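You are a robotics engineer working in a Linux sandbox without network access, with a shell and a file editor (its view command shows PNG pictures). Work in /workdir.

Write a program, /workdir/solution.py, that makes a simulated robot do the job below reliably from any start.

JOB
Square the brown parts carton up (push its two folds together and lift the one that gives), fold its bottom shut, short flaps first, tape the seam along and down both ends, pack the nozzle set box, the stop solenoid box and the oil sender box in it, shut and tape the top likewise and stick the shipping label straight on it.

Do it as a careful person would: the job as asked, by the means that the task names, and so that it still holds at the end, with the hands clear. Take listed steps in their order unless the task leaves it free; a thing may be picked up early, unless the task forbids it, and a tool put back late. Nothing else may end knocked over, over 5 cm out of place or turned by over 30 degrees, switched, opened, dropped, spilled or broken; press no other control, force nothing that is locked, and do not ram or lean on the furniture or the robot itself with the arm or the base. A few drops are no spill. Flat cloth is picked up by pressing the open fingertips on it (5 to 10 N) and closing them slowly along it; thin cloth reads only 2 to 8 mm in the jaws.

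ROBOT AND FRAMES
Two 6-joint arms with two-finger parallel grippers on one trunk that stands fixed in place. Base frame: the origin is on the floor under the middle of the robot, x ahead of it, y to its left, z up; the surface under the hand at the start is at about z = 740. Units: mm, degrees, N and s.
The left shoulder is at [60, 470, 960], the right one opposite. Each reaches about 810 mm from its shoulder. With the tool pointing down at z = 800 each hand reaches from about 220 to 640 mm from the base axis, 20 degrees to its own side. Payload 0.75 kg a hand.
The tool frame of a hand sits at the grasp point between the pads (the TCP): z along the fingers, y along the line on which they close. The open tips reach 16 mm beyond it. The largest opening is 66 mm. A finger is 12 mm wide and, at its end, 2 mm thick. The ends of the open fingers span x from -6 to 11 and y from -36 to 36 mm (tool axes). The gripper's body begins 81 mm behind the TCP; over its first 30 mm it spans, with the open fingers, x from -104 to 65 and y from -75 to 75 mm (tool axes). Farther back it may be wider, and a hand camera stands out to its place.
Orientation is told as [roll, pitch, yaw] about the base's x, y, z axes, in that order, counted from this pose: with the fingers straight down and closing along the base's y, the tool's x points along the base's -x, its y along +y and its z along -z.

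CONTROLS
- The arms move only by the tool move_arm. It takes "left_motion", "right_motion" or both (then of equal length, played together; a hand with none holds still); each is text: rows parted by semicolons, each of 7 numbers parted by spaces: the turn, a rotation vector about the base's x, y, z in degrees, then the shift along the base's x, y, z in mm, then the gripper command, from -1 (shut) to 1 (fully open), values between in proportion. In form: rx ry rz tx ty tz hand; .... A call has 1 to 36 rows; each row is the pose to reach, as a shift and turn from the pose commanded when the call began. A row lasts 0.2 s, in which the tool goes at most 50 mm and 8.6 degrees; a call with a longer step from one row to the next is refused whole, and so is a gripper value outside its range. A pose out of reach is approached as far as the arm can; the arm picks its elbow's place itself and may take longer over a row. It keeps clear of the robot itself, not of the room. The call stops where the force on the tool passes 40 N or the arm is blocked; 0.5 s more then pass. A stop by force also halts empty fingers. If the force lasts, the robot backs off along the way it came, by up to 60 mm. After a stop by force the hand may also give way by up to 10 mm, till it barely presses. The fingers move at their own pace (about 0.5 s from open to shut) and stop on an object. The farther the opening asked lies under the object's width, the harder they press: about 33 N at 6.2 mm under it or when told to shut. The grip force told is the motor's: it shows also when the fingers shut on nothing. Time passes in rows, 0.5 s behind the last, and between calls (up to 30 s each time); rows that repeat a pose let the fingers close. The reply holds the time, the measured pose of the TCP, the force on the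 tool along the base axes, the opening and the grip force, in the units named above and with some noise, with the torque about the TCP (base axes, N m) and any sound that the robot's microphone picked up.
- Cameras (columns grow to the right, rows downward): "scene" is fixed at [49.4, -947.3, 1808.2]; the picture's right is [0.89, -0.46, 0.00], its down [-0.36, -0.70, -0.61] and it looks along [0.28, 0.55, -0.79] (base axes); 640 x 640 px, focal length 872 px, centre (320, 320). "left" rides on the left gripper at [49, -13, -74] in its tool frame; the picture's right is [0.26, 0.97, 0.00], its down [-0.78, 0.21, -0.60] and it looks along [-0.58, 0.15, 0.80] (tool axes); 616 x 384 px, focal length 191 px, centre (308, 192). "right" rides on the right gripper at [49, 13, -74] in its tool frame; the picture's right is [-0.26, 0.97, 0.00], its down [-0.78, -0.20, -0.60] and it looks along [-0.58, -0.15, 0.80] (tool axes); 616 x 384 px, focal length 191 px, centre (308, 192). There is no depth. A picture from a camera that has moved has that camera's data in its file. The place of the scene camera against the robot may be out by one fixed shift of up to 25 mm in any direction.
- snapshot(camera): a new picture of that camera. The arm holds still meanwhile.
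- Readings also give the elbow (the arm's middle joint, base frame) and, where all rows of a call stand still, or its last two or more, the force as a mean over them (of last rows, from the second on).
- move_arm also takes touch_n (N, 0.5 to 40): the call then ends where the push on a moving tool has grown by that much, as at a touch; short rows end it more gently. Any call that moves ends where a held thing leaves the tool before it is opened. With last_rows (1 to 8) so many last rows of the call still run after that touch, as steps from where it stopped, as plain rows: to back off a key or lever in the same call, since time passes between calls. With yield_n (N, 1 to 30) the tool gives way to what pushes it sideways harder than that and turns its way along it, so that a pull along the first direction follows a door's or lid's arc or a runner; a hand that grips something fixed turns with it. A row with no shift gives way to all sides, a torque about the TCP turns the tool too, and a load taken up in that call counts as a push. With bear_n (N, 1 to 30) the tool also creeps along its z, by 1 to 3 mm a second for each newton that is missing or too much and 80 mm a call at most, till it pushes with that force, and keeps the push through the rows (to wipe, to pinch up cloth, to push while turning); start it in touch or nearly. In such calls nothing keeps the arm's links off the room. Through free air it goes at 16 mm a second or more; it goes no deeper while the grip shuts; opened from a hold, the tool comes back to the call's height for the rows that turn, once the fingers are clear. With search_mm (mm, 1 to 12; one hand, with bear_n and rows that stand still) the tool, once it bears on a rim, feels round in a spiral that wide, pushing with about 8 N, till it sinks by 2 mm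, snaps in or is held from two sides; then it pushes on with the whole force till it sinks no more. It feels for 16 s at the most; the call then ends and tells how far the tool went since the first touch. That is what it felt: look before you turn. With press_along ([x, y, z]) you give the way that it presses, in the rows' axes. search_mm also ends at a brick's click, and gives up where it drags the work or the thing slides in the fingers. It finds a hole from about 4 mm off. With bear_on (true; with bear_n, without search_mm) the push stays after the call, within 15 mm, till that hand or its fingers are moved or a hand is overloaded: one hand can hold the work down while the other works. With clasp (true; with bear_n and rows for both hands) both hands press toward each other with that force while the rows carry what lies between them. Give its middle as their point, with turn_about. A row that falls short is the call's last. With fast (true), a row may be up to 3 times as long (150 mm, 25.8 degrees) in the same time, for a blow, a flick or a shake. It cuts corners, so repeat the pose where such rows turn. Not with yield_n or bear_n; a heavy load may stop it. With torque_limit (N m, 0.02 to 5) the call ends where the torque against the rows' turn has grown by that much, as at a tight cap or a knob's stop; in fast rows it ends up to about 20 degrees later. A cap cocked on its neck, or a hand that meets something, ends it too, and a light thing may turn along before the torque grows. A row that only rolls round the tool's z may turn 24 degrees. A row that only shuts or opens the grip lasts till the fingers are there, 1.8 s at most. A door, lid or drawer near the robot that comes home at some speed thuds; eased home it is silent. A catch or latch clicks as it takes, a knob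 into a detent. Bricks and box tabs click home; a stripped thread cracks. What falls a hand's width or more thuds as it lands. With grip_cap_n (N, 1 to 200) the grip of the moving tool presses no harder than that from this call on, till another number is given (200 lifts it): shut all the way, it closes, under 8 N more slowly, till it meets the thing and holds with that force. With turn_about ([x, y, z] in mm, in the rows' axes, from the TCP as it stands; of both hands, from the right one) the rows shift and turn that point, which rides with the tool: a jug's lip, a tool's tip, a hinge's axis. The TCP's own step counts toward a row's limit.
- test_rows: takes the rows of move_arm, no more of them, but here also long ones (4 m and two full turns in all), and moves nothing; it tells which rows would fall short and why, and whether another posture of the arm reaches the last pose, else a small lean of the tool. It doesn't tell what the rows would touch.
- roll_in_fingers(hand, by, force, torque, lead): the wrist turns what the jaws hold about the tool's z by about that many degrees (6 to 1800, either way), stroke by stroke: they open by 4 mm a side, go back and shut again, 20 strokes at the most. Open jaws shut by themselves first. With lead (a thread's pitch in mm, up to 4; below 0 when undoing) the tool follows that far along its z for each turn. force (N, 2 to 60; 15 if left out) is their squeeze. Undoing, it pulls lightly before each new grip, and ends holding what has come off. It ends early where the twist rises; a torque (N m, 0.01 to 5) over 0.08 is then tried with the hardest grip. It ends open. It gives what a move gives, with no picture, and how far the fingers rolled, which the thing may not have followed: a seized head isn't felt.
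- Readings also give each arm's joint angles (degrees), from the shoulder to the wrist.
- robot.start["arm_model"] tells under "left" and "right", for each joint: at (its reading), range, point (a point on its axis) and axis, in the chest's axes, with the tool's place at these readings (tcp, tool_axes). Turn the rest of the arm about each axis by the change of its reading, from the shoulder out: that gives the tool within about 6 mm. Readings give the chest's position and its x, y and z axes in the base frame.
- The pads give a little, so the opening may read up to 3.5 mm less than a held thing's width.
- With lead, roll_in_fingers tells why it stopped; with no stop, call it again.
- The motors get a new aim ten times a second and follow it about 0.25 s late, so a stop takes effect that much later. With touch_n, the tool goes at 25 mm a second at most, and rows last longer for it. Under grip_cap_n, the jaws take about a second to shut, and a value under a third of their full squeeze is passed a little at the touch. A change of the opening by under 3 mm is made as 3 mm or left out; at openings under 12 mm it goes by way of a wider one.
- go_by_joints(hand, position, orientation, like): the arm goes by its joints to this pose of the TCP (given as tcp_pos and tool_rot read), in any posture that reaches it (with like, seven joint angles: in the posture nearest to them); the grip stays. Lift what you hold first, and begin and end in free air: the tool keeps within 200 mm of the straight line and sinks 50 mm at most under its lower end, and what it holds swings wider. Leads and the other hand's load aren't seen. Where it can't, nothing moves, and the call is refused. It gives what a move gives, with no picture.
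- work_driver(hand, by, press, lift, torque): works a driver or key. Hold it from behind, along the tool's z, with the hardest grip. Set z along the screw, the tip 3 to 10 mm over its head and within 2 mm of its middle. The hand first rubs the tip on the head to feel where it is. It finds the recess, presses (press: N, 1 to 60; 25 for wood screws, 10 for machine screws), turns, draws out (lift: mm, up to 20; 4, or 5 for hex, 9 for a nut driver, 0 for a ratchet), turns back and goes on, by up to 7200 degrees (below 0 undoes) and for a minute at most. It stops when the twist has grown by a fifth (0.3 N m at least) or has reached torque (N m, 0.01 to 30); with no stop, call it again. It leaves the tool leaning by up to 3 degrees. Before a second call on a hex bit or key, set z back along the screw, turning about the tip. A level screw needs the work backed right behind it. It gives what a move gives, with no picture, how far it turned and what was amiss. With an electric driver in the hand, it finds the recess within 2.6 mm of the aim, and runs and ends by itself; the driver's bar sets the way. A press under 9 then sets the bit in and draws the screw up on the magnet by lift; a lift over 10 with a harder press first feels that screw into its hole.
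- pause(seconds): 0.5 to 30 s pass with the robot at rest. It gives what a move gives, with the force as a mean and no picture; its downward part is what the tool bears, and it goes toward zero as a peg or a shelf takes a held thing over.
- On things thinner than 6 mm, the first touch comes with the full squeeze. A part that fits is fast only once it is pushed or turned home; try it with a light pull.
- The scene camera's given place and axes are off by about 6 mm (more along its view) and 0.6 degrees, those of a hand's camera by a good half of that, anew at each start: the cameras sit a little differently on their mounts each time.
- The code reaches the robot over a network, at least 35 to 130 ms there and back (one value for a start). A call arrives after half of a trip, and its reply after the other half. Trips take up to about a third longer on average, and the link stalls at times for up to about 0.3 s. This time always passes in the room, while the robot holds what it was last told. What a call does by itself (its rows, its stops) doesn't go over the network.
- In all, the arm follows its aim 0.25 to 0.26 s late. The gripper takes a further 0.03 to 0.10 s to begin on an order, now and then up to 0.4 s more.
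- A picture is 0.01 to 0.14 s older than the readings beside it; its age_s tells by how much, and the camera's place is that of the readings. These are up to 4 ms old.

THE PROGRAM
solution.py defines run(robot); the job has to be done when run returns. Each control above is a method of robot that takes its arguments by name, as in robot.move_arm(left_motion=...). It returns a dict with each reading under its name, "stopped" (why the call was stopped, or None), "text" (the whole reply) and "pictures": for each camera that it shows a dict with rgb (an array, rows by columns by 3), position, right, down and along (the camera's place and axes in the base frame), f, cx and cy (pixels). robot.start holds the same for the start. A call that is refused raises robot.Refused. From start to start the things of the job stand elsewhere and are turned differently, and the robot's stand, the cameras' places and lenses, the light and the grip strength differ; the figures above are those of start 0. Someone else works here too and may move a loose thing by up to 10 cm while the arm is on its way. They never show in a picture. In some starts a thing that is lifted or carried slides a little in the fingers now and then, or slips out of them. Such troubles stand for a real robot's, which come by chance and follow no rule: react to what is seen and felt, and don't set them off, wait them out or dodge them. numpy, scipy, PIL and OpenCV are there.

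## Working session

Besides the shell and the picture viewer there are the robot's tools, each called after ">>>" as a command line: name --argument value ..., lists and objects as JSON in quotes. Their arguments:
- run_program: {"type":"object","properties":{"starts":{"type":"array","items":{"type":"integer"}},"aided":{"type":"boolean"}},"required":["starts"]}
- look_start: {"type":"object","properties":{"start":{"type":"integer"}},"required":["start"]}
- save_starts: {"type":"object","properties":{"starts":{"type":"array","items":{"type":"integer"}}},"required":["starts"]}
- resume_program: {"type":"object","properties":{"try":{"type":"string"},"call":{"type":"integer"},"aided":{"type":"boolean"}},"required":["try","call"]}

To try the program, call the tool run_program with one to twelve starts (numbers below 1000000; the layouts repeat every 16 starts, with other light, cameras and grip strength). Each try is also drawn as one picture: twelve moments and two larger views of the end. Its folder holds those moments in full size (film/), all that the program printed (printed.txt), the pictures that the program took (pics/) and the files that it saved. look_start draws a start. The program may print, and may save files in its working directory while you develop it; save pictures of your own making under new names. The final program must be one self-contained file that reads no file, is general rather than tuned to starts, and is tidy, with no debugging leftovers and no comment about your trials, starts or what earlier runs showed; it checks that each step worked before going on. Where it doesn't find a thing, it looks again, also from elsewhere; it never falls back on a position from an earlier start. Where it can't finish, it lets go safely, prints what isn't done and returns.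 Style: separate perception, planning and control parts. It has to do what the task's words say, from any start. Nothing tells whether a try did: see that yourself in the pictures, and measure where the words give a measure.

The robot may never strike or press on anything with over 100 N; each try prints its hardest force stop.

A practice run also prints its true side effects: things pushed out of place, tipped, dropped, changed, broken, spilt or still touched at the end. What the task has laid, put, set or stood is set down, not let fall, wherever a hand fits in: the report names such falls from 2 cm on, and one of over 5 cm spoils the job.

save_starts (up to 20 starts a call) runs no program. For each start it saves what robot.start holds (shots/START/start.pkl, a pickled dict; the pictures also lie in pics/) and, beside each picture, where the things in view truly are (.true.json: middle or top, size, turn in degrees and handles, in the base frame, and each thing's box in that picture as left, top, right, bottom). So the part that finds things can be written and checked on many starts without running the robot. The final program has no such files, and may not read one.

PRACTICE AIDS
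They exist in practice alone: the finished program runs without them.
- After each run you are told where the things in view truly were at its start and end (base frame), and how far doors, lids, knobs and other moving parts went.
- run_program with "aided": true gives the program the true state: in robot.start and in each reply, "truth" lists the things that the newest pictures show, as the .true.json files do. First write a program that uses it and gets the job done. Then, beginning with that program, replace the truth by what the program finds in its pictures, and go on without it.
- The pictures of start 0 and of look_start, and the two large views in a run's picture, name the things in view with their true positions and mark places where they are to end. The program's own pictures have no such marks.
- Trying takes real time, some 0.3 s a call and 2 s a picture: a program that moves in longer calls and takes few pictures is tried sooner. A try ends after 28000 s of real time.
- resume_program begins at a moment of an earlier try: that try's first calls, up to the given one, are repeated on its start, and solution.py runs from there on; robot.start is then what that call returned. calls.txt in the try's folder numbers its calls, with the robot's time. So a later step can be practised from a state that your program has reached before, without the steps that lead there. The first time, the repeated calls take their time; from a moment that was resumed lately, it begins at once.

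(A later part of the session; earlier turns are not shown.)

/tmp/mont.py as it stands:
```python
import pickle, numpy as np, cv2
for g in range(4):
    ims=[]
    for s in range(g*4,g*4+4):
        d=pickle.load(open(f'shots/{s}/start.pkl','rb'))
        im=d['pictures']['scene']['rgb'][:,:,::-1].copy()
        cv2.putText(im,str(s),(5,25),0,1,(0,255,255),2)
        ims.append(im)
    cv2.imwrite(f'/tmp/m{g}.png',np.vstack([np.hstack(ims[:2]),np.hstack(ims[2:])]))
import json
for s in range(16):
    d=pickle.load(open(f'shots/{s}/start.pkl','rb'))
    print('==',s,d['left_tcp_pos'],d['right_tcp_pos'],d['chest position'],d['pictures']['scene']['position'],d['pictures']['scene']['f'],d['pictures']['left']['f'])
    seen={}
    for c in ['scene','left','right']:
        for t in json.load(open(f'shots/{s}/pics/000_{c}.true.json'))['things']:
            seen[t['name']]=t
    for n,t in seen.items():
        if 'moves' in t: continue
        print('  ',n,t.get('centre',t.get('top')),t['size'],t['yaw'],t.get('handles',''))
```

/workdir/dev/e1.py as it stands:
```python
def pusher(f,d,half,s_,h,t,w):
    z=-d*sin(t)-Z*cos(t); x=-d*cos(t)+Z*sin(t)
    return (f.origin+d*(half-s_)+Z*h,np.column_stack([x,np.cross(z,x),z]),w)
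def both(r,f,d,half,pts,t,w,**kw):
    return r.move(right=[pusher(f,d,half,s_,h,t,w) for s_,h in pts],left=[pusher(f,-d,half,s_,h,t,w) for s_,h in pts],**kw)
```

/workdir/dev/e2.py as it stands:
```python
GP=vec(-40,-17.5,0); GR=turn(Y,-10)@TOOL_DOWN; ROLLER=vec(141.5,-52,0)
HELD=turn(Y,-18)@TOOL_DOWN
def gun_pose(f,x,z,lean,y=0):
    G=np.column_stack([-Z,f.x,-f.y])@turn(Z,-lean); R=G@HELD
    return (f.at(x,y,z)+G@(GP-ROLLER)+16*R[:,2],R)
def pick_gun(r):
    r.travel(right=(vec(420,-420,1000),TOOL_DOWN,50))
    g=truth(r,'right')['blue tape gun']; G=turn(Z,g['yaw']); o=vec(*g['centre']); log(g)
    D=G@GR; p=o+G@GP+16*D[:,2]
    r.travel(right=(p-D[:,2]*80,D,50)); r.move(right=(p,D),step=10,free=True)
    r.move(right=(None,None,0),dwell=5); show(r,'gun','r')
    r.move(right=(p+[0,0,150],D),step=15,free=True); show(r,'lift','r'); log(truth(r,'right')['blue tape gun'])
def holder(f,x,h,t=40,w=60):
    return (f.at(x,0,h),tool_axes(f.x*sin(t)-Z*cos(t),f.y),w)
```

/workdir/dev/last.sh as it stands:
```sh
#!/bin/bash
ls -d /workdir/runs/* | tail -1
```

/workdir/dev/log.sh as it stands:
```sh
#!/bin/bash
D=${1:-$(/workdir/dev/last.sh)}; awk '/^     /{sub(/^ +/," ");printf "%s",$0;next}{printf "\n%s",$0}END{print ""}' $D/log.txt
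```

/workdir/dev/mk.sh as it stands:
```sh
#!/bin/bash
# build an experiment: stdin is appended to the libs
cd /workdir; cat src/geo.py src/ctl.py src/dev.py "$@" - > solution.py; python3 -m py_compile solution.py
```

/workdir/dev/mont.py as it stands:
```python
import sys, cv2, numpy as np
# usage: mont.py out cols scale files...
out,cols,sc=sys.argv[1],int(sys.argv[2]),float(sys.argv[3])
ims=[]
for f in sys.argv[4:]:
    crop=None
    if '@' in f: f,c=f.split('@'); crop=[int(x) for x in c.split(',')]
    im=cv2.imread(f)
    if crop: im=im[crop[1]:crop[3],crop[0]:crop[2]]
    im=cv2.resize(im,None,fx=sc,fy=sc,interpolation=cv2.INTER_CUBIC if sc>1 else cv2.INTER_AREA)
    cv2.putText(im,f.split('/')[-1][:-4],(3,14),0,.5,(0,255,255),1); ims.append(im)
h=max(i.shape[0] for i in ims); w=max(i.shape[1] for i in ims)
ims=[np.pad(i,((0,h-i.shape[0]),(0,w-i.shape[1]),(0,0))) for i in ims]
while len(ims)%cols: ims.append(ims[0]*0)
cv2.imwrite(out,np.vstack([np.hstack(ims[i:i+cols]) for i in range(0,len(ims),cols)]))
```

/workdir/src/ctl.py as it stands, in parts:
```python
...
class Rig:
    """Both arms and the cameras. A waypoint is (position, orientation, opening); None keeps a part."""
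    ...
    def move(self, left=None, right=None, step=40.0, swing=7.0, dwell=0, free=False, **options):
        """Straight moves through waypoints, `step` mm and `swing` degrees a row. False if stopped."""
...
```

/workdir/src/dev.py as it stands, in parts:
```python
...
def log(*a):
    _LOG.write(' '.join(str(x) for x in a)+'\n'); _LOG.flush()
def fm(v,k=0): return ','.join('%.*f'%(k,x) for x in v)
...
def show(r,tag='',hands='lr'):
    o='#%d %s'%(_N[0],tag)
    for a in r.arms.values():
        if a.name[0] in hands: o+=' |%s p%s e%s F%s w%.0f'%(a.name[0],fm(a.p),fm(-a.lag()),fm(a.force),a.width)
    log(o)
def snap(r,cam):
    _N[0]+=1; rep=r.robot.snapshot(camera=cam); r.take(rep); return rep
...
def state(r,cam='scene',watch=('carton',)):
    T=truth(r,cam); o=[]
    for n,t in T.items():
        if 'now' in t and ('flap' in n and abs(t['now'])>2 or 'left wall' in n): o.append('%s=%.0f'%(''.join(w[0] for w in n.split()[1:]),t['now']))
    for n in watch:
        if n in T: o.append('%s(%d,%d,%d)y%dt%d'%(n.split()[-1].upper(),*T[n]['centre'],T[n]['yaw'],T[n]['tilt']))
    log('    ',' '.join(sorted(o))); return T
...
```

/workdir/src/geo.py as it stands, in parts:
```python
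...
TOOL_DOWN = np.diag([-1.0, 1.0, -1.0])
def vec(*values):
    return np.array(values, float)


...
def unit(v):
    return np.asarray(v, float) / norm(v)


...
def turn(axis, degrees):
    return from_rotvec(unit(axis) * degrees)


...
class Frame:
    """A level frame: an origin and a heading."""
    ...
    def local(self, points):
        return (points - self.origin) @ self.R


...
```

View /tmp/m.png

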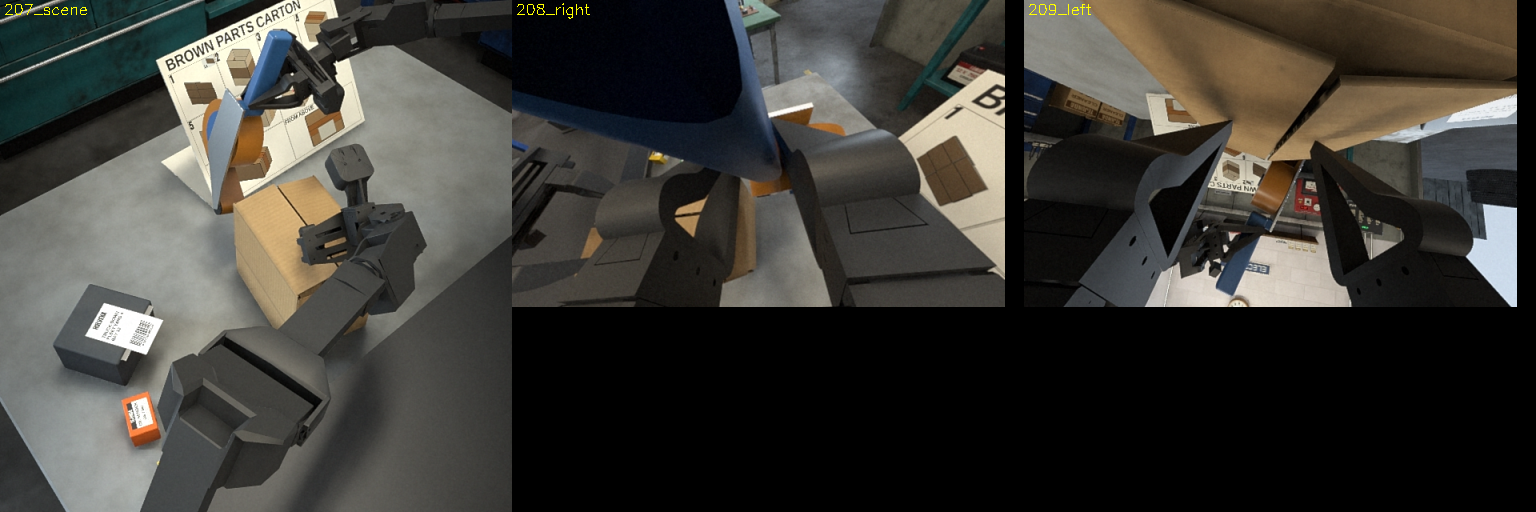

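```bash
cd /workdir; tail -1 runs/037_start2/calls.txt; dev/mk.sh dev/e1.py dev/e2.py <<'EOF'
HELD=turn(Y,-38)@TOOL_DOWN
def run(robot):
    r=Rig(robot); w=Frame((358,-56,915),-12); r.right.opening=0
    r.left.command=(r.left.command[0]-[0,0,12],r.left.command[1])
    r.move(left=holder(w,-30,-14),step=6)
    G=lambda x,z,l=0:gun_pose(w,x,z+8,l)
    r.move(right=G(135,-50),free=True); show(r); T=state(r); log(T.get('blue tape gun'))
    for x,z in ((118,-50),(108,-50),(108,-25),(108,-3),(100,6),(70,4),(30,4)):
        ok=r.move(right=G(x,z),step=5); show(r,(x,z)); log(r.reply['text'].split('\n')[0][:100] if not ok else '', [l for l in r.reply['text'].split('\n') if 'tape' in l]); T=state(r); g=T.get('blue tape gun'); log(g and (g['centre'],g['yaw'],g['tilt'])); snap(r,'left')
EOF
```

```text
171 249.6 s snapshot
```

>>> resume_program --try "037_start2" --call 171 --aided true

```text
start 2: the program ran to its end; ended at 265 s after 24 calls; force stops 0; side effects: pk carton back bottom is still touched; pk carton front bottom is still touched; pk gun is still touched; picture: runs/038_start2/film.png
truly, at the start (base frame, mm): brown parts carton middle [390.0, -63.0, 742.0], turned -94.0 degrees; nozzle set box middle [224.0, 260.0, 756.0], turned 66.0 degrees; brown parts carton inside top [346.0, -60.0, 813.0], turned -94.0 degrees; stop solenoid box middle [317.0, 104.0, 762.0], turned -113.0 degrees; oil sender box middle [335.0, 281.0, 760.0], turned -20.0 degrees; shipping label middle [449.0, 228.0, 815.0], turned -58.0 degrees; label feeder middle [477.0, 245.0, 777.0], turned -58.0 degrees; brown parts carton left bottom flap middle [310.0, -28.0, 748.0], turned to 0.0 degrees (shut 90.0, open 0.0); brown parts carton front bottom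 flap middle [304.0, -57.0, 742.0], turned to 0.0 degrees (shut 90.0, open 0.0); brown parts carton back bottom flap middle [294.0, -197.0, 751.0], turned to 0.0 degrees (shut 90.0, open 0.0); brown parts carton left wall middle [393.0, -33.0, 748.0], turned to 2.0 degrees (shut 90.0, open 0.0); brown parts carton back wall middle [381.0, -203.0, 751.0], turned to 178.0 degrees (shut 90.0, open 0.0); brown parts carton left top flap middle [475.0, -39.0, 748.0], turned to 0.0 degrees (shut 90.0, open 0.0); brown parts carton front top flap middle [477.0, -70.0, 742.0], turned to 0.0 degrees (shut 90.0, open 0.0); brown parts carton back top flap middle [467.0, -209.0, 751.0], turned to 0.0 degrees (shut 90.0, open 0.0)
truly, at the end (base frame, mm): brown parts carton middle [375.0, 12.0, 861.0], turned 168.0 degrees; brown parts carton inside top [359.0, -58.0, 906.0], turned 168.0 degrees; oil sender box middle [335.0, 281.0, 760.0], turned -20.0 degrees; shipping label middle [449.0, 228.0, 815.0], turned -58.0 degrees; brown parts carton right bottom flap middle [293.0, -45.0, 904.0], turned to 96.1 degrees (shut 90.0, open 0.0); brown parts carton back bottom flap middle [348.0, -93.0, 912.0], turned to 90.6 degrees (shut 90.0, open 0.0); brown parts carton front bottom flap middle [367.0, -23.0, 913.0], turned to 87.8 degrees (shut 90.0, open 0.0); blue tape gun middle [441.0, -82.0, 1071.0], turned -55.0 degrees; brown parts carton right wall middle [258.0, -37.0, 861.0], turned to 88.4 degrees (shut 90.0, open 0.0); brown parts carton back wall middle [341.0, -128.0, 861.0], turned to 91.6 degrees (shut 90.0, open 0.0); brown parts carton left bottom flap middle [423.0, -71.0, 905.0], turned to 94.9 degrees (shut 90.0, open 0.0); brown parts carton left wall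 middle [457.0, -80.0, 861.0], turned to 88.4 degrees (shut 90.0, open 0.0); brown parts carton right top flap middle [258.0, -36.0, 779.0], turned to -0.0 degrees (shut 90.0, open 0.0); brown parts carton front top flap middle [375.0, 12.0, 775.0], turned to -0.1 degrees (shut 90.0, open 0.0); label feeder middle [477.0, 245.0, 777.0], turned -58.0 degrees; leaflet middle [701.0, -273.0, 873.0], turned -88.0 degrees
truly, parts that move: brown parts carton left bottom flap turns from 90 (shut) to 0 (open) degrees: 0 at the start, 0 to 94.9 on the way, 94.9 at the end; brown parts carton front bottom flap turns from 90 (shut) to 0 (open) degrees: 0 at the start, 0 to 87.8 on the way, 87.8 at the end; brown parts carton back bottom flap turns from 90 (shut) to 0 (open) degrees: 0 at the start, 0 to 90.6 on the way, 90.6 at the end; brown parts carton left wall turns from 90 (shut) to 0 (open) degrees: 2 at the start, 2 to 88.4 on the way, 88.4 at the end; brown parts carton back wall turns from 90 (shut) to 0 (open) degrees: 178 at the start, 91.6 to 178 on the way, 91.6 at the end; brown parts carton left top flap turns from 90 (shut) to 0 (open) degrees: 0 at the start, 0 to 0 on the way, 0 at the end; brown parts carton front top flap turns from 90 (shut) to 0 (open) degrees: 0 at the start, -0.1 to 1.4 on the way, -0.1 at the end; brown parts carton back top flap turns from 90 (shut) to 0 (open) degrees: 0 at the start, 0 to 1.5 on the way, 1.5 at the end
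```

```bash
cd /workdir; dev/log.sh; D=$(dev/last.sh); python3 dev/mont.py /tmp/m.png 4 1.2 $(ls $D/pics/*scene.png | tail -8 | sed 's/$/@170,30,470,400/')
```

```text
#2  |l p331,-53,919 e2,-3,18 F-4,3,23 w59 |r p527,-79,1032 e-0,-0,-0 F-8,-5,-6 w22 CARTON(375,13,861)y168t90 bbf=91 fbf=87 lbf=95 lw=88 rbf=95
{'name': 'blue tape gun', 'centre': [541.0, -98.0, 993.0], 'size': [307.0, 125.0, 58.0], 'yaw': -19.0, 'tilt': 90, 'foot_top_z': [838.0, 1149.0], 'handles': [[521.0, -93.0, 1086.0]]}
#4 (118, -50) |l p331,-53,919 e2,-4,18 F-4,3,21 w59 |r p512,-76,1039 e2,-1,-5 F5,3,-5 w22
 [] CARTON(375,13,861)y168t90 bbf=91 fbf=87 lbf=95 lw=88 rbf=95
([526.0, -94.0, 1001.0], -25.0, 89)
#7 (108, -50) |l p331,-53,919 e2,-4,18 F-3,2,22 w59 |r p501,-72,1042 e1,1,-2 F8,4,-3 w22
 [] CARTON(375,13,861)y168t90 bbf=91 fbf=87 lbf=95 lw=88 rbf=95
([515.0, -90.0, 1005.0], -21.0, 89)
#10 (108, -25) |l p331,-53,919 e2,-4,18 F-3,2,22 w59 |r p499,-71,1066 e-1,2,-3 F1,-1,-8 w22
 [] CARTON(375,12,861)y168t90 bbf=91 fbf=87 lbf=95 lw=88 rbf=95
([514.0, -89.0, 1029.0], -17.0, 90)
#13 (108, -3) |l p331,-53,919 e2,-4,18 F-3,3,22 w59 |r p501,-72,1092 e1,1,0 F-0,-1,-8 w22
 [] CARTON(375,12,861)y168t90 bbf=91 fbf=87 lbf=95 lw=88 rbf=95
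([516.0, -90.0, 1054.0], -19.0, 90)
#16 (100, 6) |l p331,-54,919 e2,-4,18 F-4,3,22 w59 |r p494,-72,1099 e2,0,-2 F9,5,-1 w22
 [] CARTON(375,12,861)y168t90 bbf=91 fbf=87 lbf=95 lw=88 rbf=95
([509.0, -90.0, 1062.0], -20.0, 90)
  SND#19 ['heard: rip']
#19 (70, 4) |l p331,-54,919 e2,-4,18 F-4,-1,24 w59 |r p473,-72,1101 e10,-7,2 F12,2,-1 w22
 [] CARTON(375,12,861)y168t90 bbf=91 fbf=87 lbf=95 lw=88 rbf=95
([492.0, -91.0, 1066.0], -14.0, 89)
#22 (30, 4) |l p331,-54,919 e2,-4,18 F-3,0,20 w59 |r p426,-61,1109 e3,-3,10 F5,4,2 w23
 [] CARTON(375,12,861)y168t90 bbf=91 fbf=88 lbf=95 lw=88 rbf=96
([441.0, -82.0, 1071.0], -54.0, 85)
```

View /tmp/m.png

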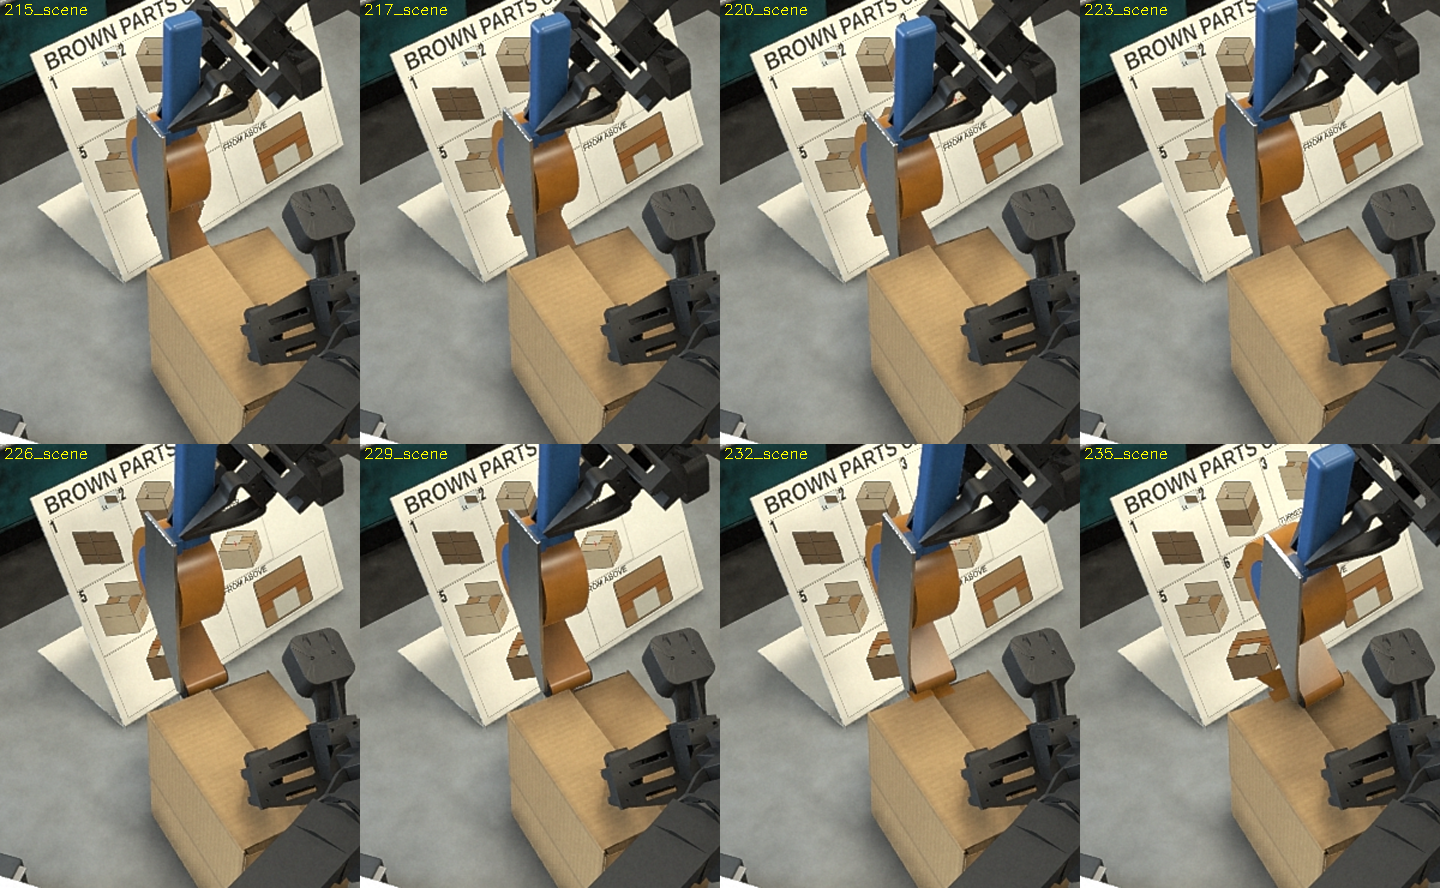

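```bash
cd /workdir; D=$(dev/last.sh); python3 dev/mont.py /tmp/a.png 3 3 $(ls $D/pics/*scene.png | tail -3 | sed 's/$/@270,150,430,290/'); python3 dev/mont.py /tmp/b.png 3 3 $(ls $D/pics/*left.png | tail -3 | sed 's/$/@220,130,380,300/'); python3 dev/mont.py /tmp/m.png 1 1 /tmp/a.png /tmp/b.png
```

```text
(no output)
```

View /tmp/m.png

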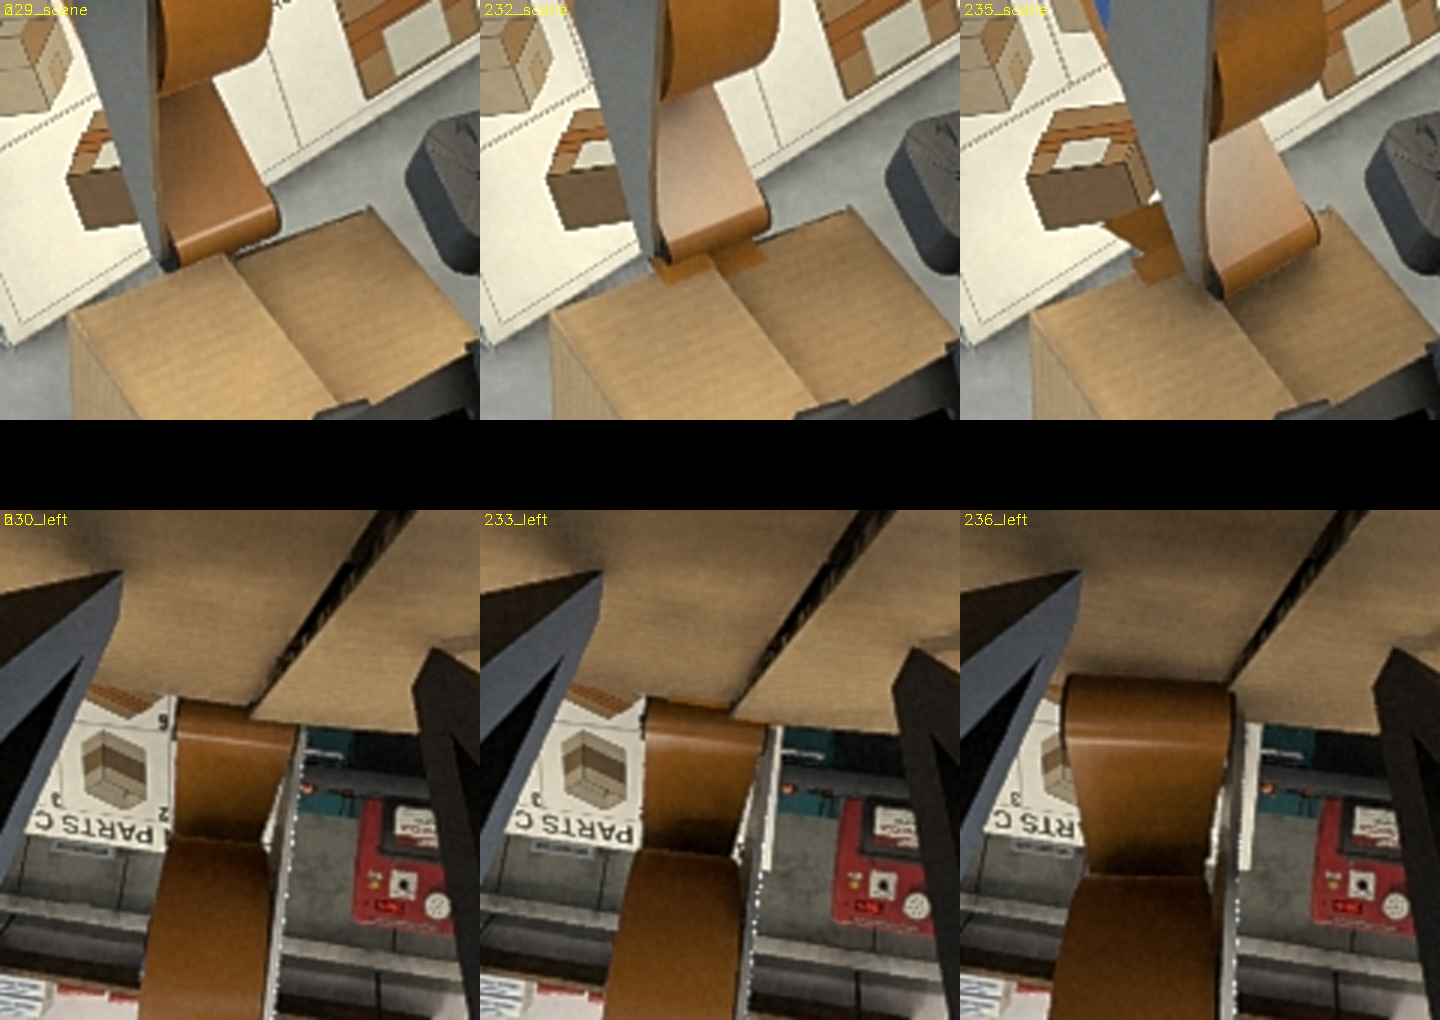

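```bash
cd /workdir; cat >> dev/e2.py <<'EOF'
def roller_true(T,f):
    g=T.get('blue tape gun')
    if not g: return None
    c=f.local(vec(*g['centre'])); d=f.local(vec(*g['handles'][0]))-c
    lean=math.degrees(math.atan2(d[0],d[2]))+10.66; side=math.degrees(math.asin(d[1]/94.6))
    G=turn(X,-side)@np.column_stack([-Z,X,-Y])@turn(Z,-lean)
    return 'roller %s lean %.0f side %.0f'%(fm(c+G@ROLLER),lean,side)
EOF
dev/mk.sh dev/e1.py dev/e2.py <<'EOF'
HELD=turn(Y,-38)@TOOL_DOWN
def run(robot):
    r=Rig(robot); w=Frame((358,-57,915),-12); r.right.opening=0
    r.left.command=(r.left.command[0]-[0,0,12],r.left.command[1])
    r.move(left=holder(w,-30,-14),step=6)
    G=lambda x,z,l=0:gun_pose(w,x,z+8,l)
    r.move(right=G(135,-50),free=True)
    for pts in ([(112,-50)],[(102,-50)],[(102,-25)],[(103,-3)],[(103,6),(98,10),(90,10)],[(60,9)],[(30,9)]):
        ok=r.move(right=[G(*p) for p in pts],step=5); show(r,pts[-1],'r'); T=state(r); log(roller_true(T,w)); snap(r,'left')
EOF
```

```text
(no output)
```

>>> resume_program --try "037_start2" --call 171 --aided true

```text
start 2: the program ran to its end; ended at 265 s after 23 calls; force stops 0; side effects: pk carton back bottom is still touched; pk gun is still touched; picture: runs/039_start2/film.png
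truly, at the start (base frame, mm): brown parts carton middle [390.0, -63.0, 742.0], turned -94.0 degrees; nozzle set box middle [224.0, 260.0, 756.0], turned 66.0 degrees; brown parts carton inside top [346.0, -60.0, 813.0], turned -94.0 degrees; stop solenoid box middle [317.0, 104.0, 762.0], turned -113.0 degrees; oil sender box middle [335.0, 281.0, 760.0], turned -20.0 degrees; shipping label middle [449.0, 228.0, 815.0], turned -58.0 degrees; label feeder middle [477.0, 245.0, 777.0], turned -58.0 degrees; brown parts carton left bottom flap middle [310.0, -28.0, 748.0], turned to 0.0 degrees (shut 90.0, open 0.0); brown parts carton front bottom flap middle [304.0, -57.0, 742.0], turned to 0.0 degrees (shut 90.0, open 0.0); brown parts carton back bottom flap middle [294.0, -197.0, 751.0], turned to 0.0 degrees (shut 90.0, open 0.0); brown parts carton left wall middle [393.0, -33.0, 748.0], turned to 2.0 degrees (shut 90.0, open 0.0); brown parts carton back wall middle [381.0, -203.0, 751.0], turned to 178.0 degrees (shut 90.0, open 0.0); brown parts carton left top flap middle [475.0, -39.0, 748.0], turned to 0.0 degrees (shut 90.0, open 0.0); brown parts carton front top flap middle [477.0, -70.0, 742.0], turned to 0.0 degrees (shut 90.0, open 0.0); brown parts carton back top flap middle [467.0, -209.0, 751.0], turned to 0.0 degrees (shut 90.0, open 0.0)
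truly, at the end (base frame, mm): brown parts carton middle [375.0, 12.0, 861.0], turned 168.0 degrees; brown parts carton inside top [359.0, -58.0, 906.0], turned 168.0 degrees; oil sender box middle [335.0, 281.0, 760.0], turned -20.0 degrees; shipping label middle [449.0, 228.0, 815.0], turned -58.0 degrees; brown parts carton right bottom flap middle [293.0, -45.0, 905.0], turned to 95.4 degrees (shut 90.0, open 0.0); brown parts carton back bottom flap middle [348.0, -93.0, 912.0], turned to 90.6 degrees (shut 90.0, open 0.0); brown parts carton front bottom flap middle [367.0, -23.0, 913.0], turned to 87.9 degrees (shut 90.0, open 0.0); blue tape gun middle [442.0, -77.0, 1073.0], turned -6.0 degrees; brown parts carton right wall middle [258.0, -37.0, 861.0], turned to 88.5 degrees (shut 90.0, open 0.0); brown parts carton back wall middle [341.0, -128.0, 861.0], turned to 91.5 degrees (shut 90.0, open 0.0); brown parts carton left bottom flap middle [423.0, -71.0, 905.0], turned to 94.9 degrees (shut 90.0, open 0.0); brown parts carton left wall middle [457.0, -80.0, 861.0], turned to 88.5 degrees (shut 90.0, open 0.0); brown parts carton right top flap middle [258.0, -36.0, 779.0], turned to -0.0 degrees (shut 90.0, open 0.0); brown parts carton front top flap middle [375.0, 12.0, 775.0], turned to -0.2 degrees (shut 90.0, open 0.0); label feeder middle [477.0, 245.0, 777.0], turned -58.0 degrees; leaflet middle [701.0, -273.0, 873.0], turned -88.0 degrees
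truly, parts that move: brown parts carton left bottom flap turns from 90 (shut) to 0 (open) degrees: 0 at the start, 0 to 94.9 on the way, 94.9 at the end; brown parts carton front bottom flap turns from 90 (shut) to 0 (open) degrees: 0 at the start, 0 to 87.9 on the way, 87.9 at the end; brown parts carton back bottom flap turns from 90 (shut) to 0 (open) degrees: 0 at the start, 0 to 90.6 on the way, 90.6 at the end; brown parts carton left wall turns from 90 (shut) to 0 (open) degrees: 2 at the start, 2 to 88.5 on the way, 88.5 at the end; brown parts carton back wall turns from 90 (shut) to 0 (open) degrees: 178 at the start, 91.5 to 178 on the way, 91.5 at the end; brown parts carton left top flap turns from 90 (shut) to 0 (open) degrees: 0 at the start, 0 to 0 on the way, -0 at the end; brown parts carton front top flap turns from 90 (shut) to 0 (open) degrees: 0 at the start, -0.2 to 1.4 on the way, -0.2 at the end; brown parts carton back top flap turns from 90 (shut) to 0 (open) degrees: 0 at the start, 0 to 0 on the way, 0 at the end
```

```bash
cd /workdir; dev/log.sh; D=$(dev/last.sh); python3 dev/mont.py /tmp/a.png 4 2 $(ls $D/pics/*scene.png | tail -4 | sed 's/$/@250,140,430,310/'); python3 dev/mont.py /tmp/b.png 4 2 $(ls $D/pics/*left.png | tail -4 | sed 's/$/@210,130,390,280/'); python3 dev/mont.py /tmp/m.png 1 1 /tmp/a.png /tmp/b.png
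```

```text
#3 (112, -50) |r p505,-76,1041 e1,-1,-4 F8,4,-2 w22 CARTON(375,12,861)y168t90 bbf=91 fbf=87 lbf=95 lw=88 rbf=95
roller 122,-3,-56 lean -3 side 0
#6 (102, -50) |r p497,-74,1042 e2,-1,-3 F9,5,-4 w22 CARTON(375,12,861)y168t90 bbf=91 fbf=87 lbf=95 lw=88 rbf=95
roller 115,-2,-55 lean -4 side 0
#9 (102, -25) |r p496,-75,1068 e1,-2,-2 F1,-0,-8 w22 CARTON(375,12,861)y168t90 bbf=91 fbf=87 lbf=95 lw=88 rbf=95
roller 114,-4,-30 lean -4 side 0
#12 (103, -3) |r p496,-73,1093 e1,-0,2 F-4,-1,-7 w22 CARTON(375,12,861)y168t90 bbf=91 fbf=87 lbf=95 lw=88 rbf=95
roller 114,-0,-3 lean -4 side -1
#15 (90, 10) |r p487,-74,1106 e5,-4,1 F9,4,-0 w22 CARTON(375,12,861)y168t90 bbf=91 fbf=87 lbf=95 lw=88 rbf=95
roller 105,-3,10 lean -4 side -1
  SND#18 ['heard: rip']
#18 (60, 9) |r p454,-65,1110 e1,-1,6 F7,3,2 w22 CARTON(375,12,861)y168t90 bbf=91 fbf=88 lbf=95 lw=88 rbf=95
roller 73,-0,13 lean -4 side -1
#21 (30, 9) |r p426,-59,1110 e3,-1,6 F7,3,1 w22 CARTON(375,12,861)y168t90 bbf=91 fbf=88 lbf=95 lw=88 rbf=95
roller 45,-0,13 lean -4 side -1
```

View /tmp/m.png

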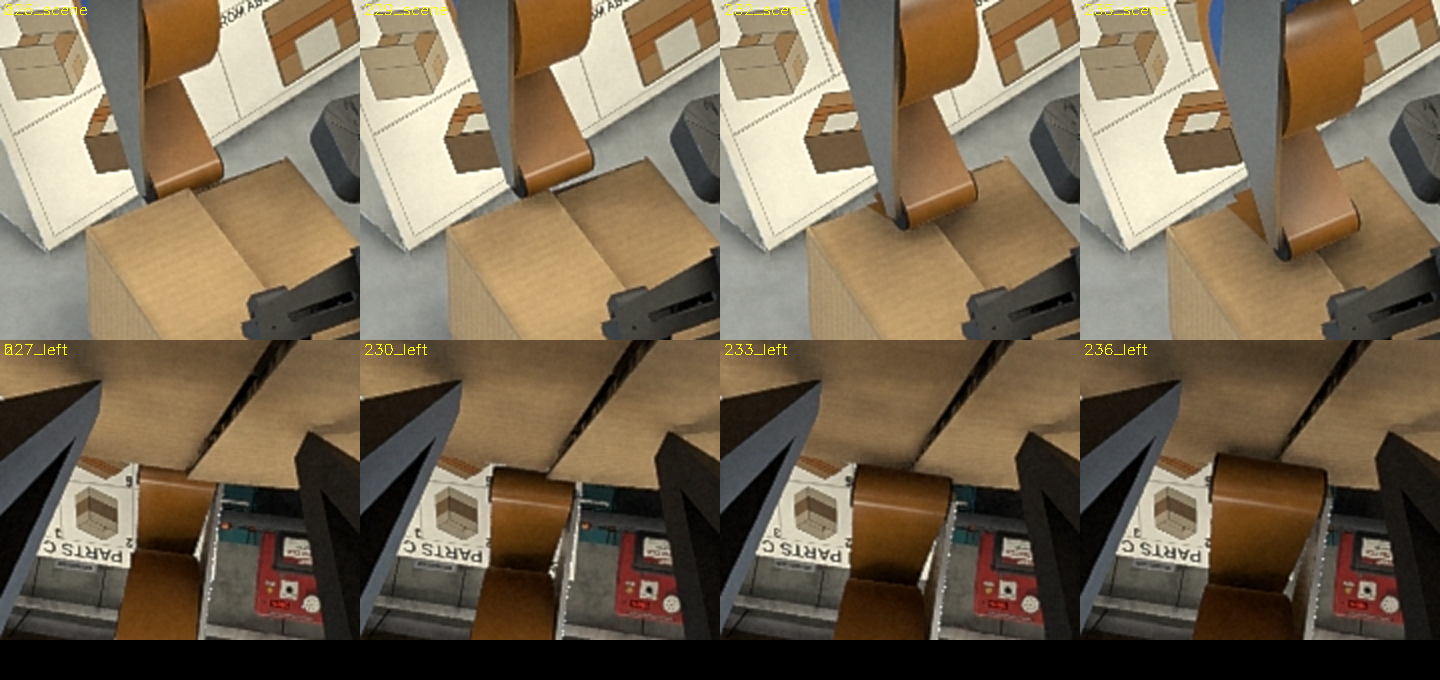

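```bash
cd /workdir; tail -1 runs/039_start2/calls.txt; dev/mk.sh dev/e1.py dev/e2.py <<'EOF'
HELD=turn(Y,-38)@TOOL_DOWN
def look(p,target,x):
    z=unit(target-p); x=unit(x-np.dot(x,z)*z); return (p,np.column_stack([x,np.cross(z,x),z]),66)
def run(robot):
    r=Rig(robot); w=Frame((358,-57,915),-12); r.right.opening=0
    G=lambda x,z,l=0:gun_pose(w,x,z+8,l)
    r.move(right=G(20,50),step=5); show(r); state(r); snap(r,'left')
    r.move(right=G(0,110),step=5); show(r); state(r); snap(r,'left')
    r.move(right=gun_pose(w,0,110,0,-200)); show(r); state(r); snap(r,'left')
    r.move(left=holder(w,-30,60),step=10); state(r);snap(r,'left')
EOF
```

```text
194 264.7 s snapshot
```

>>> resume_program --try "039_start2" --call 194 --aided true

```text
start 2: the program ran to its end; ended at 274 s after 12 calls; force stops 0; side effects: pk carton back bottom is still touched; pk carton front bottom is still touched; pk gun is still touched; picture: runs/040_start2/film.png
truly, at the start (base frame, mm): brown parts carton middle [390.0, -63.0, 742.0], turned -94.0 degrees; nozzle set box middle [224.0, 260.0, 756.0], turned 66.0 degrees; brown parts carton inside top [346.0, -60.0, 813.0], turned -94.0 degrees; stop solenoid box middle [317.0, 104.0, 762.0], turned -113.0 degrees; oil sender box middle [335.0, 281.0, 760.0], turned -20.0 degrees; shipping label middle [449.0, 228.0, 815.0], turned -58.0 degrees; label feeder middle [477.0, 245.0, 777.0], turned -58.0 degrees; brown parts carton left bottom flap middle [310.0, -28.0, 748.0], turned to 0.0 degrees (shut 90.0, open 0.0); brown parts carton front bottom flap middle [304.0, -57.0, 742.0], turned to 0.0 degrees (shut 90.0, open 0.0); brown parts carton back bottom flap middle [294.0, -197.0, 751.0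], turned to 0.0 degrees (shut 90.0, open 0.0); brown parts carton left wall middle [393.0, -33.0, 748.0], turned to 2.0 degrees (shut 90.0, open 0.0); brown parts carton back wall middle [381.0, -203.0, 751.0], turned to 178.0 degrees (shut 90.0, open 0.0); brown parts carton left top flap middle [475.0, -39.0, 748.0], turned to 0.0 degrees (shut 90.0, open 0.0); brown parts carton front top flap middle [477.0, -70.0, 742.0], turned to 0.0 degrees (shut 90.0, open 0.0); brown parts carton back top flap middle [467.0, -209.0, 751.0], turned to 0.0 degrees (shut 90.0, open 0.0)
truly, at the end (base frame, mm): brown parts carton middle [372.0, 26.0, 861.0], turned 167.0 degrees; oil sender box middle [335.0, 281.0, 760.0], turned -20.0 degrees; shipping label middle [449.0, 228.0, 815.0], turned -58.0 degrees; brown parts carton back bottom flap middle [345.0, -81.0, 925.0], turned to 68.7 degrees (shut 90.0, open 0.0); brown parts carton right bottom flap middle [290.0, -30.0, 905.0], turned to 95.3 degrees (shut 90.0, open 0.0); brown parts carton front bottom flap middle [365.0, -5.0, 928.0], turned to 64.2 degrees (shut 90.0, open 0.0); blue tape gun middle [362.0, -267.0, 1166.0], turned -1.0 degrees; brown parts carton right wall middle [255.0, -22.0, 861.0], turned to 88.5 degrees (shut 90.0, open 0.0); brown parts carton left bottom flap middle [420.0, -57.0, 905.0], turned to 94.8 degrees (shut 90.0, open 0.0); brown parts carton back wall middle [337.0, -113.0, 861.0], turned to 91.5 degrees (shut 90.0, open 0.0); brown parts carton left wall middle [454.0, -66.0, 861.0], turned to 88.5 degrees (shut 90.0, open 0.0); brown parts carton right top flap middle [255.0, -21.0, 779.0], turned to -0.0 degrees (shut 90.0, open 0.0); brown parts carton front top flap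 middle [372.0, 25.0, 775.0], turned to 2.2 degrees (shut 90.0, open 0.0); brown parts carton left top flap middle [454.0, -66.0, 779.0], turned to -0.0 degrees (shut 90.0, open 0.0); label feeder middle [477.0, 245.0, 777.0], turned -58.0 degrees
truly, parts that move: brown parts carton left bottom flap turns from 90 (shut) to 0 (open) degrees: 0 at the start, 0 to 94.9 on the way, 94.8 at the end; brown parts carton front bottom flap turns from 90 (shut) to 0 (open) degrees: 0 at the start, 0 to 87.9 on the way, 64.2 at the end; brown parts carton back bottom flap turns from 90 (shut) to 0 (open) degrees: 0 at the start, 0 to 90.6 on the way, 68.7 at the end; brown parts carton left wall turns from 90 (shut) to 0 (open) degrees: 2 at the start, 2 to 88.5 on the way, 88.5 at the end; brown parts carton back wall turns from 90 (shut) to 0 (open) degrees: 178 at the start, 91.5 to 178 on the way, 91.5 at the end; brown parts carton left top flap turns from 90 (shut) to 0 (open) degrees: 0 at the start, 0 to 0 on the way, -0 at the end; brown parts carton front top flap turns from 90 (shut) to 0 (open) degrees: 0 at the start, -0.4 to 2.2 on the way, 2.2 at the end; brown parts carton back top flap turns from 90 (shut) to 0 (open) degrees: 0 at the start, 0 to 0 on the way, 0 at the end
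```

```bash
cd /workdir; dev/log.sh; D=$(dev/last.sh); python3 dev/mont.py /tmp/a.png 4 2 $(ls $D/pics/*scene.png | tail -4 | sed 's/$/@250,140,430,310/'); python3 dev/mont.py /tmp/b.png 4 2 $(ls $D/pics/*left.png | tail -4 | sed 's/$/@210,110,390,280/'); python3 dev/mont.py /tmp/m.png 1 1 /tmp/a.png /tmp/b.png
```

```text
#1  |l p331,-54,919 e-0,-0,-0 F-3,3,22 w59 |r p408,-55,1147 e-6,1,2 F1,-0,-7 w22 CARTON(374,12,861)y168t90 bbf=91 fbf=87 lbf=95 lw=88 rbf=95
  SND#4 ['heard: snap']
#4  |l p331,-54,919 e-0,-0,-0 F-3,1,22 w59 |r p391,-52,1207 e-4,-0,2 F-6,-5,-10 w22 CARTON(375,12,861)y168t90 bbf=91 fbf=87 lbf=95 lw=88 rbf=95
#7  |l p331,-54,919 e-0,-0,-0 F-4,2,21 w59 |r p347,-247,1205 e-6,1,8 F5,1,-1 w22 CARTON(375,12,861)y168t90 bbf=91 fbf=87 lbf=95 lw=88 rbf=95
  SND#10 ['heard: rip'] CARTON(372,26,861)y167t90 bbf=69 fbf=64 ftf=2 lbf=95 lw=88 rbf=95
```

View /tmp/m.png

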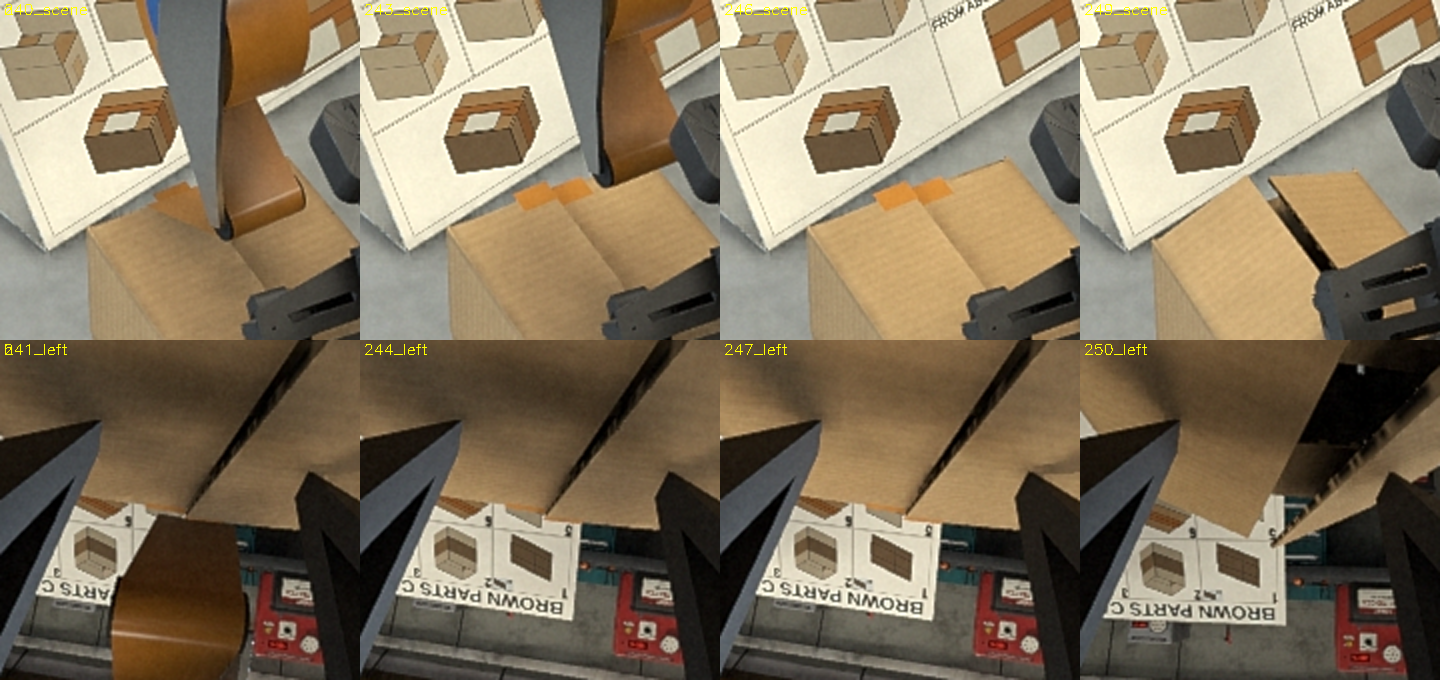

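```bash
cd /workdir; dev/mk.sh dev/e1.py dev/e2.py <<'EOF'
HELD=turn(Y,-38)@TOOL_DOWN
def run(robot):
    r=Rig(robot); w=Frame((358,-57,915),-12); r.right.opening=0
    r.left.command=(r.left.command[0]-[0,0,12],r.left.command[1])
    r.move(left=holder(w,-30,20),step=6); r.move(left=holder(w,-75,20),step=10)
    r.move(left=holder(w,-75,-14),step=6)
    G=lambda x,z,l=0:gun_pose(w,x-10,z+8,l)
    r.move(right=[G(145,40),G(85,40)],free=True)
    for pts in ([(85,0)],[(60,0)],[(35,0)],[(10,-6)],[(-15,-6)],[(-25,25)],[(-25,60)]):
        ok=r.move(right=[G(*p) for p in pts],step=5); show(r,pts[-1],'r'); T=state(r); log(roller_true(T,w))
EOF
```

```text
(no output)
```

>>> resume_program --try "037_start2" --call 171 --aided true

```text
start 2: the program ran to its end; ended at 268 s after 18 calls; force stops 0; side effects: pk carton back bottom is still touched; pk carton front bottom is still touched; pk gun is still touched; picture: runs/041_start2/film.png
truly, at the start (base frame, mm): brown parts carton middle [390.0, -63.0, 742.0], turned -94.0 degrees; nozzle set box middle [224.0, 260.0, 756.0], turned 66.0 degrees; brown parts carton inside top [346.0, -60.0, 813.0], turned -94.0 degrees; stop solenoid box middle [317.0, 104.0, 762.0], turned -113.0 degrees; oil sender box middle [335.0, 281.0, 760.0], turned -20.0 degrees; shipping label middle [449.0, 228.0, 815.0], turned -58.0 degrees; label feeder middle [477.0, 245.0, 777.0], turned -58.0 degrees; brown parts carton left bottom flap middle [310.0, -28.0, 748.0], turned to 0.0 degrees (shut 90.0, open 0.0); brown parts carton front bottom flap middle [304.0, -57.0, 742.0], turned to 0.0 degrees (shut 90.0, open 0.0); brown parts carton back bottom flap middle [294.0, -197.0, 751.0], turned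 to 0.0 degrees (shut 90.0, open 0.0); brown parts carton left wall middle [393.0, -33.0, 748.0], turned to 2.0 degrees (shut 90.0, open 0.0); brown parts carton back wall middle [381.0, -203.0, 751.0], turned to 178.0 degrees (shut 90.0, open 0.0); brown parts carton left top flap middle [475.0, -39.0, 748.0], turned to 0.0 degrees (shut 90.0, open 0.0); brown parts carton front top flap middle [477.0, -70.0, 742.0], turned to 0.0 degrees (shut 90.0, open 0.0); brown parts carton back top flap middle [467.0, -209.0, 751.0], turned to 0.0 degrees (shut 90.0, open 0.0)
truly, at the end (base frame, mm): brown parts carton middle [344.0, 8.0, 861.0], turned 160.0 degrees; nozzle set box middle [224.0, 260.0, 756.0], turned 66.0 degrees; brown parts carton inside top [319.0, -60.0, 906.0], turned 160.0 degrees; stop solenoid box middle [315.0, 127.0, 762.0], turned -112.0 degrees; oil sender box middle [335.0, 281.0, 760.0], turned -20.0 degrees; shipping label middle [449.0, 228.0, 815.0], turned -58.0 degrees; brown parts carton right bottom flap middle [254.0, -37.0, 904.0], turned to 95.4 degrees (shut 90.0, open 0.0); brown parts carton back bottom flap middle [302.0, -92.0, 911.0], turned to 90.5 degrees (shut 90.0, open 0.0); brown parts carton front bottom flap middle [331.0, -26.0, 913.0], turned to 88.1 degrees (shut 90.0, open 0.0); blue tape gun middle [370.0, -72.0, 1119.0], turned -87.0 degrees; brown parts carton right wall middle [221.0, -24.0, 861.0], turned to 87.7 degrees (shut 90.0, open 0.0); brown parts carton back wall middle [290.0, -125.0, 860.0], turned to 92.3 degrees (shut 90.0, open 0.0); brown parts carton left bottom flap middle [380.0, -80.0, 905.0], turned to 94.9 degrees (shut 90.0, open 0.0); brown parts carton left wall middle [413.0, -93.0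, 861.0], turned to 87.7 degrees (shut 90.0, open 0.0); brown parts carton front top flap middle [345.0, 11.0, 775.0], turned to -3.6 degrees (shut 90.0, open 0.0); label feeder middle [477.0, 245.0, 777.0], turned -58.0 degrees
truly, parts that move: brown parts carton left bottom flap turns from 90 (shut) to 0 (open) degrees: 0 at the start, 0 to 94.9 on the way, 94.9 at the end; brown parts carton front bottom flap turns from 90 (shut) to 0 (open) degrees: 0 at the start, 0 to 88.1 on the way, 88.1 at the end; brown parts carton back bottom flap turns from 90 (shut) to 0 (open) degrees: 0 at the start, 0 to 90.5 on the way, 90.5 at the end; brown parts carton left wall turns from 90 (shut) to 0 (open) degrees: 2 at the start, 2 to 88.4 on the way, 87.7 at the end; brown parts carton back wall turns from 90 (shut) to 0 (open) degrees: 178 at the start, 91.6 to 178 on the way, 92.3 at the end; brown parts carton left top flap turns from 90 (shut) to 0 (open) degrees: 0 at the start, 0 to 0 on the way, -0 at the end; brown parts carton front top flap turns from 90 (shut) to 0 (open) degrees: 0 at the start, -3.8 to 2.9 on the way, -3.6 at the end; brown parts carton back top flap turns from 90 (shut) to 0 (open) degrees: 0 at the start, 0 to 0 on the way, 0 at the end
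```

```bash
cd /workdir; dev/log.sh; D=$(dev/last.sh); python3 dev/mont.py /tmp/m.png 4 1.8 $(ls $D/pics/*scene.png | tail -7 | sed 's/$/@250,150,450,340/')
```

```text
#5 (85, 0) |r p465,-68,1094 e-3,-1,-1 F9,5,-3 w22 CARTON(345,8,861)y160t90 bbf=90 fbf=88 ftf=-4 lbf=95 lw=87 rbf=95
roller 80,-2,-3 lean -3 side -0
#7 (60, 0) |r p447,-69,1100 e4,-7,6 F11,4,-0 w22 CARTON(345,8,861)y160t90 bbf=90 fbf=88 ftf=-4 lbf=95 lw=87 rbf=95
roller 74,-4,3 lean -6 side -1
#9 (35, 0) |r p425,-66,1102 e6,-9,7 F12,2,0 w23 CARTON(344,8,861)y160t90 bbf=90 fbf=88 ftf=-4 lbf=95 lw=87 rbf=95
roller 75,-3,2 lean -13 side -2
  SND#11 ['heard: rip']
#11 (10, -6) |r p401,-60,1098 e7,-9,10 F10,2,1 w25 CARTON(344,8,861)y160t90 bbf=90 fbf=88 ftf=-4 lbf=95 lw=88 rbf=95
roller 71,-15,2 lean -19 side 2
#13 (-15, -6) |r p381,-55,1093 e11,-9,5 F13,2,-2 w27 CARTON(344,8,861)y160t90 bbf=90 fbf=88 ftf=-4 lbf=95 lw=88 rbf=95
roller 71,-22,1 lean -25 side 5
#15 (-25, 25) |r p358,-44,1122 e-3,0,2 F0,0,-8 w22 CARTON(344,8,861)y160t90 bbf=90 fbf=88 ftf=-4 lbf=95 lw=88 rbf=95
roller -29,-39,27 lean -3 side 11
  SND#17 ['heard: snap']
#17 (-25, 60) |r p356,-45,1157 e-4,0,3 F-4,-5,-8 w22 CARTON(344,8,861)y160t90 bbf=90 fbf=88 ftf=-4 lbf=95 lw=88 rbf=95
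roller -30,-39,63 lean -3 side 11
```

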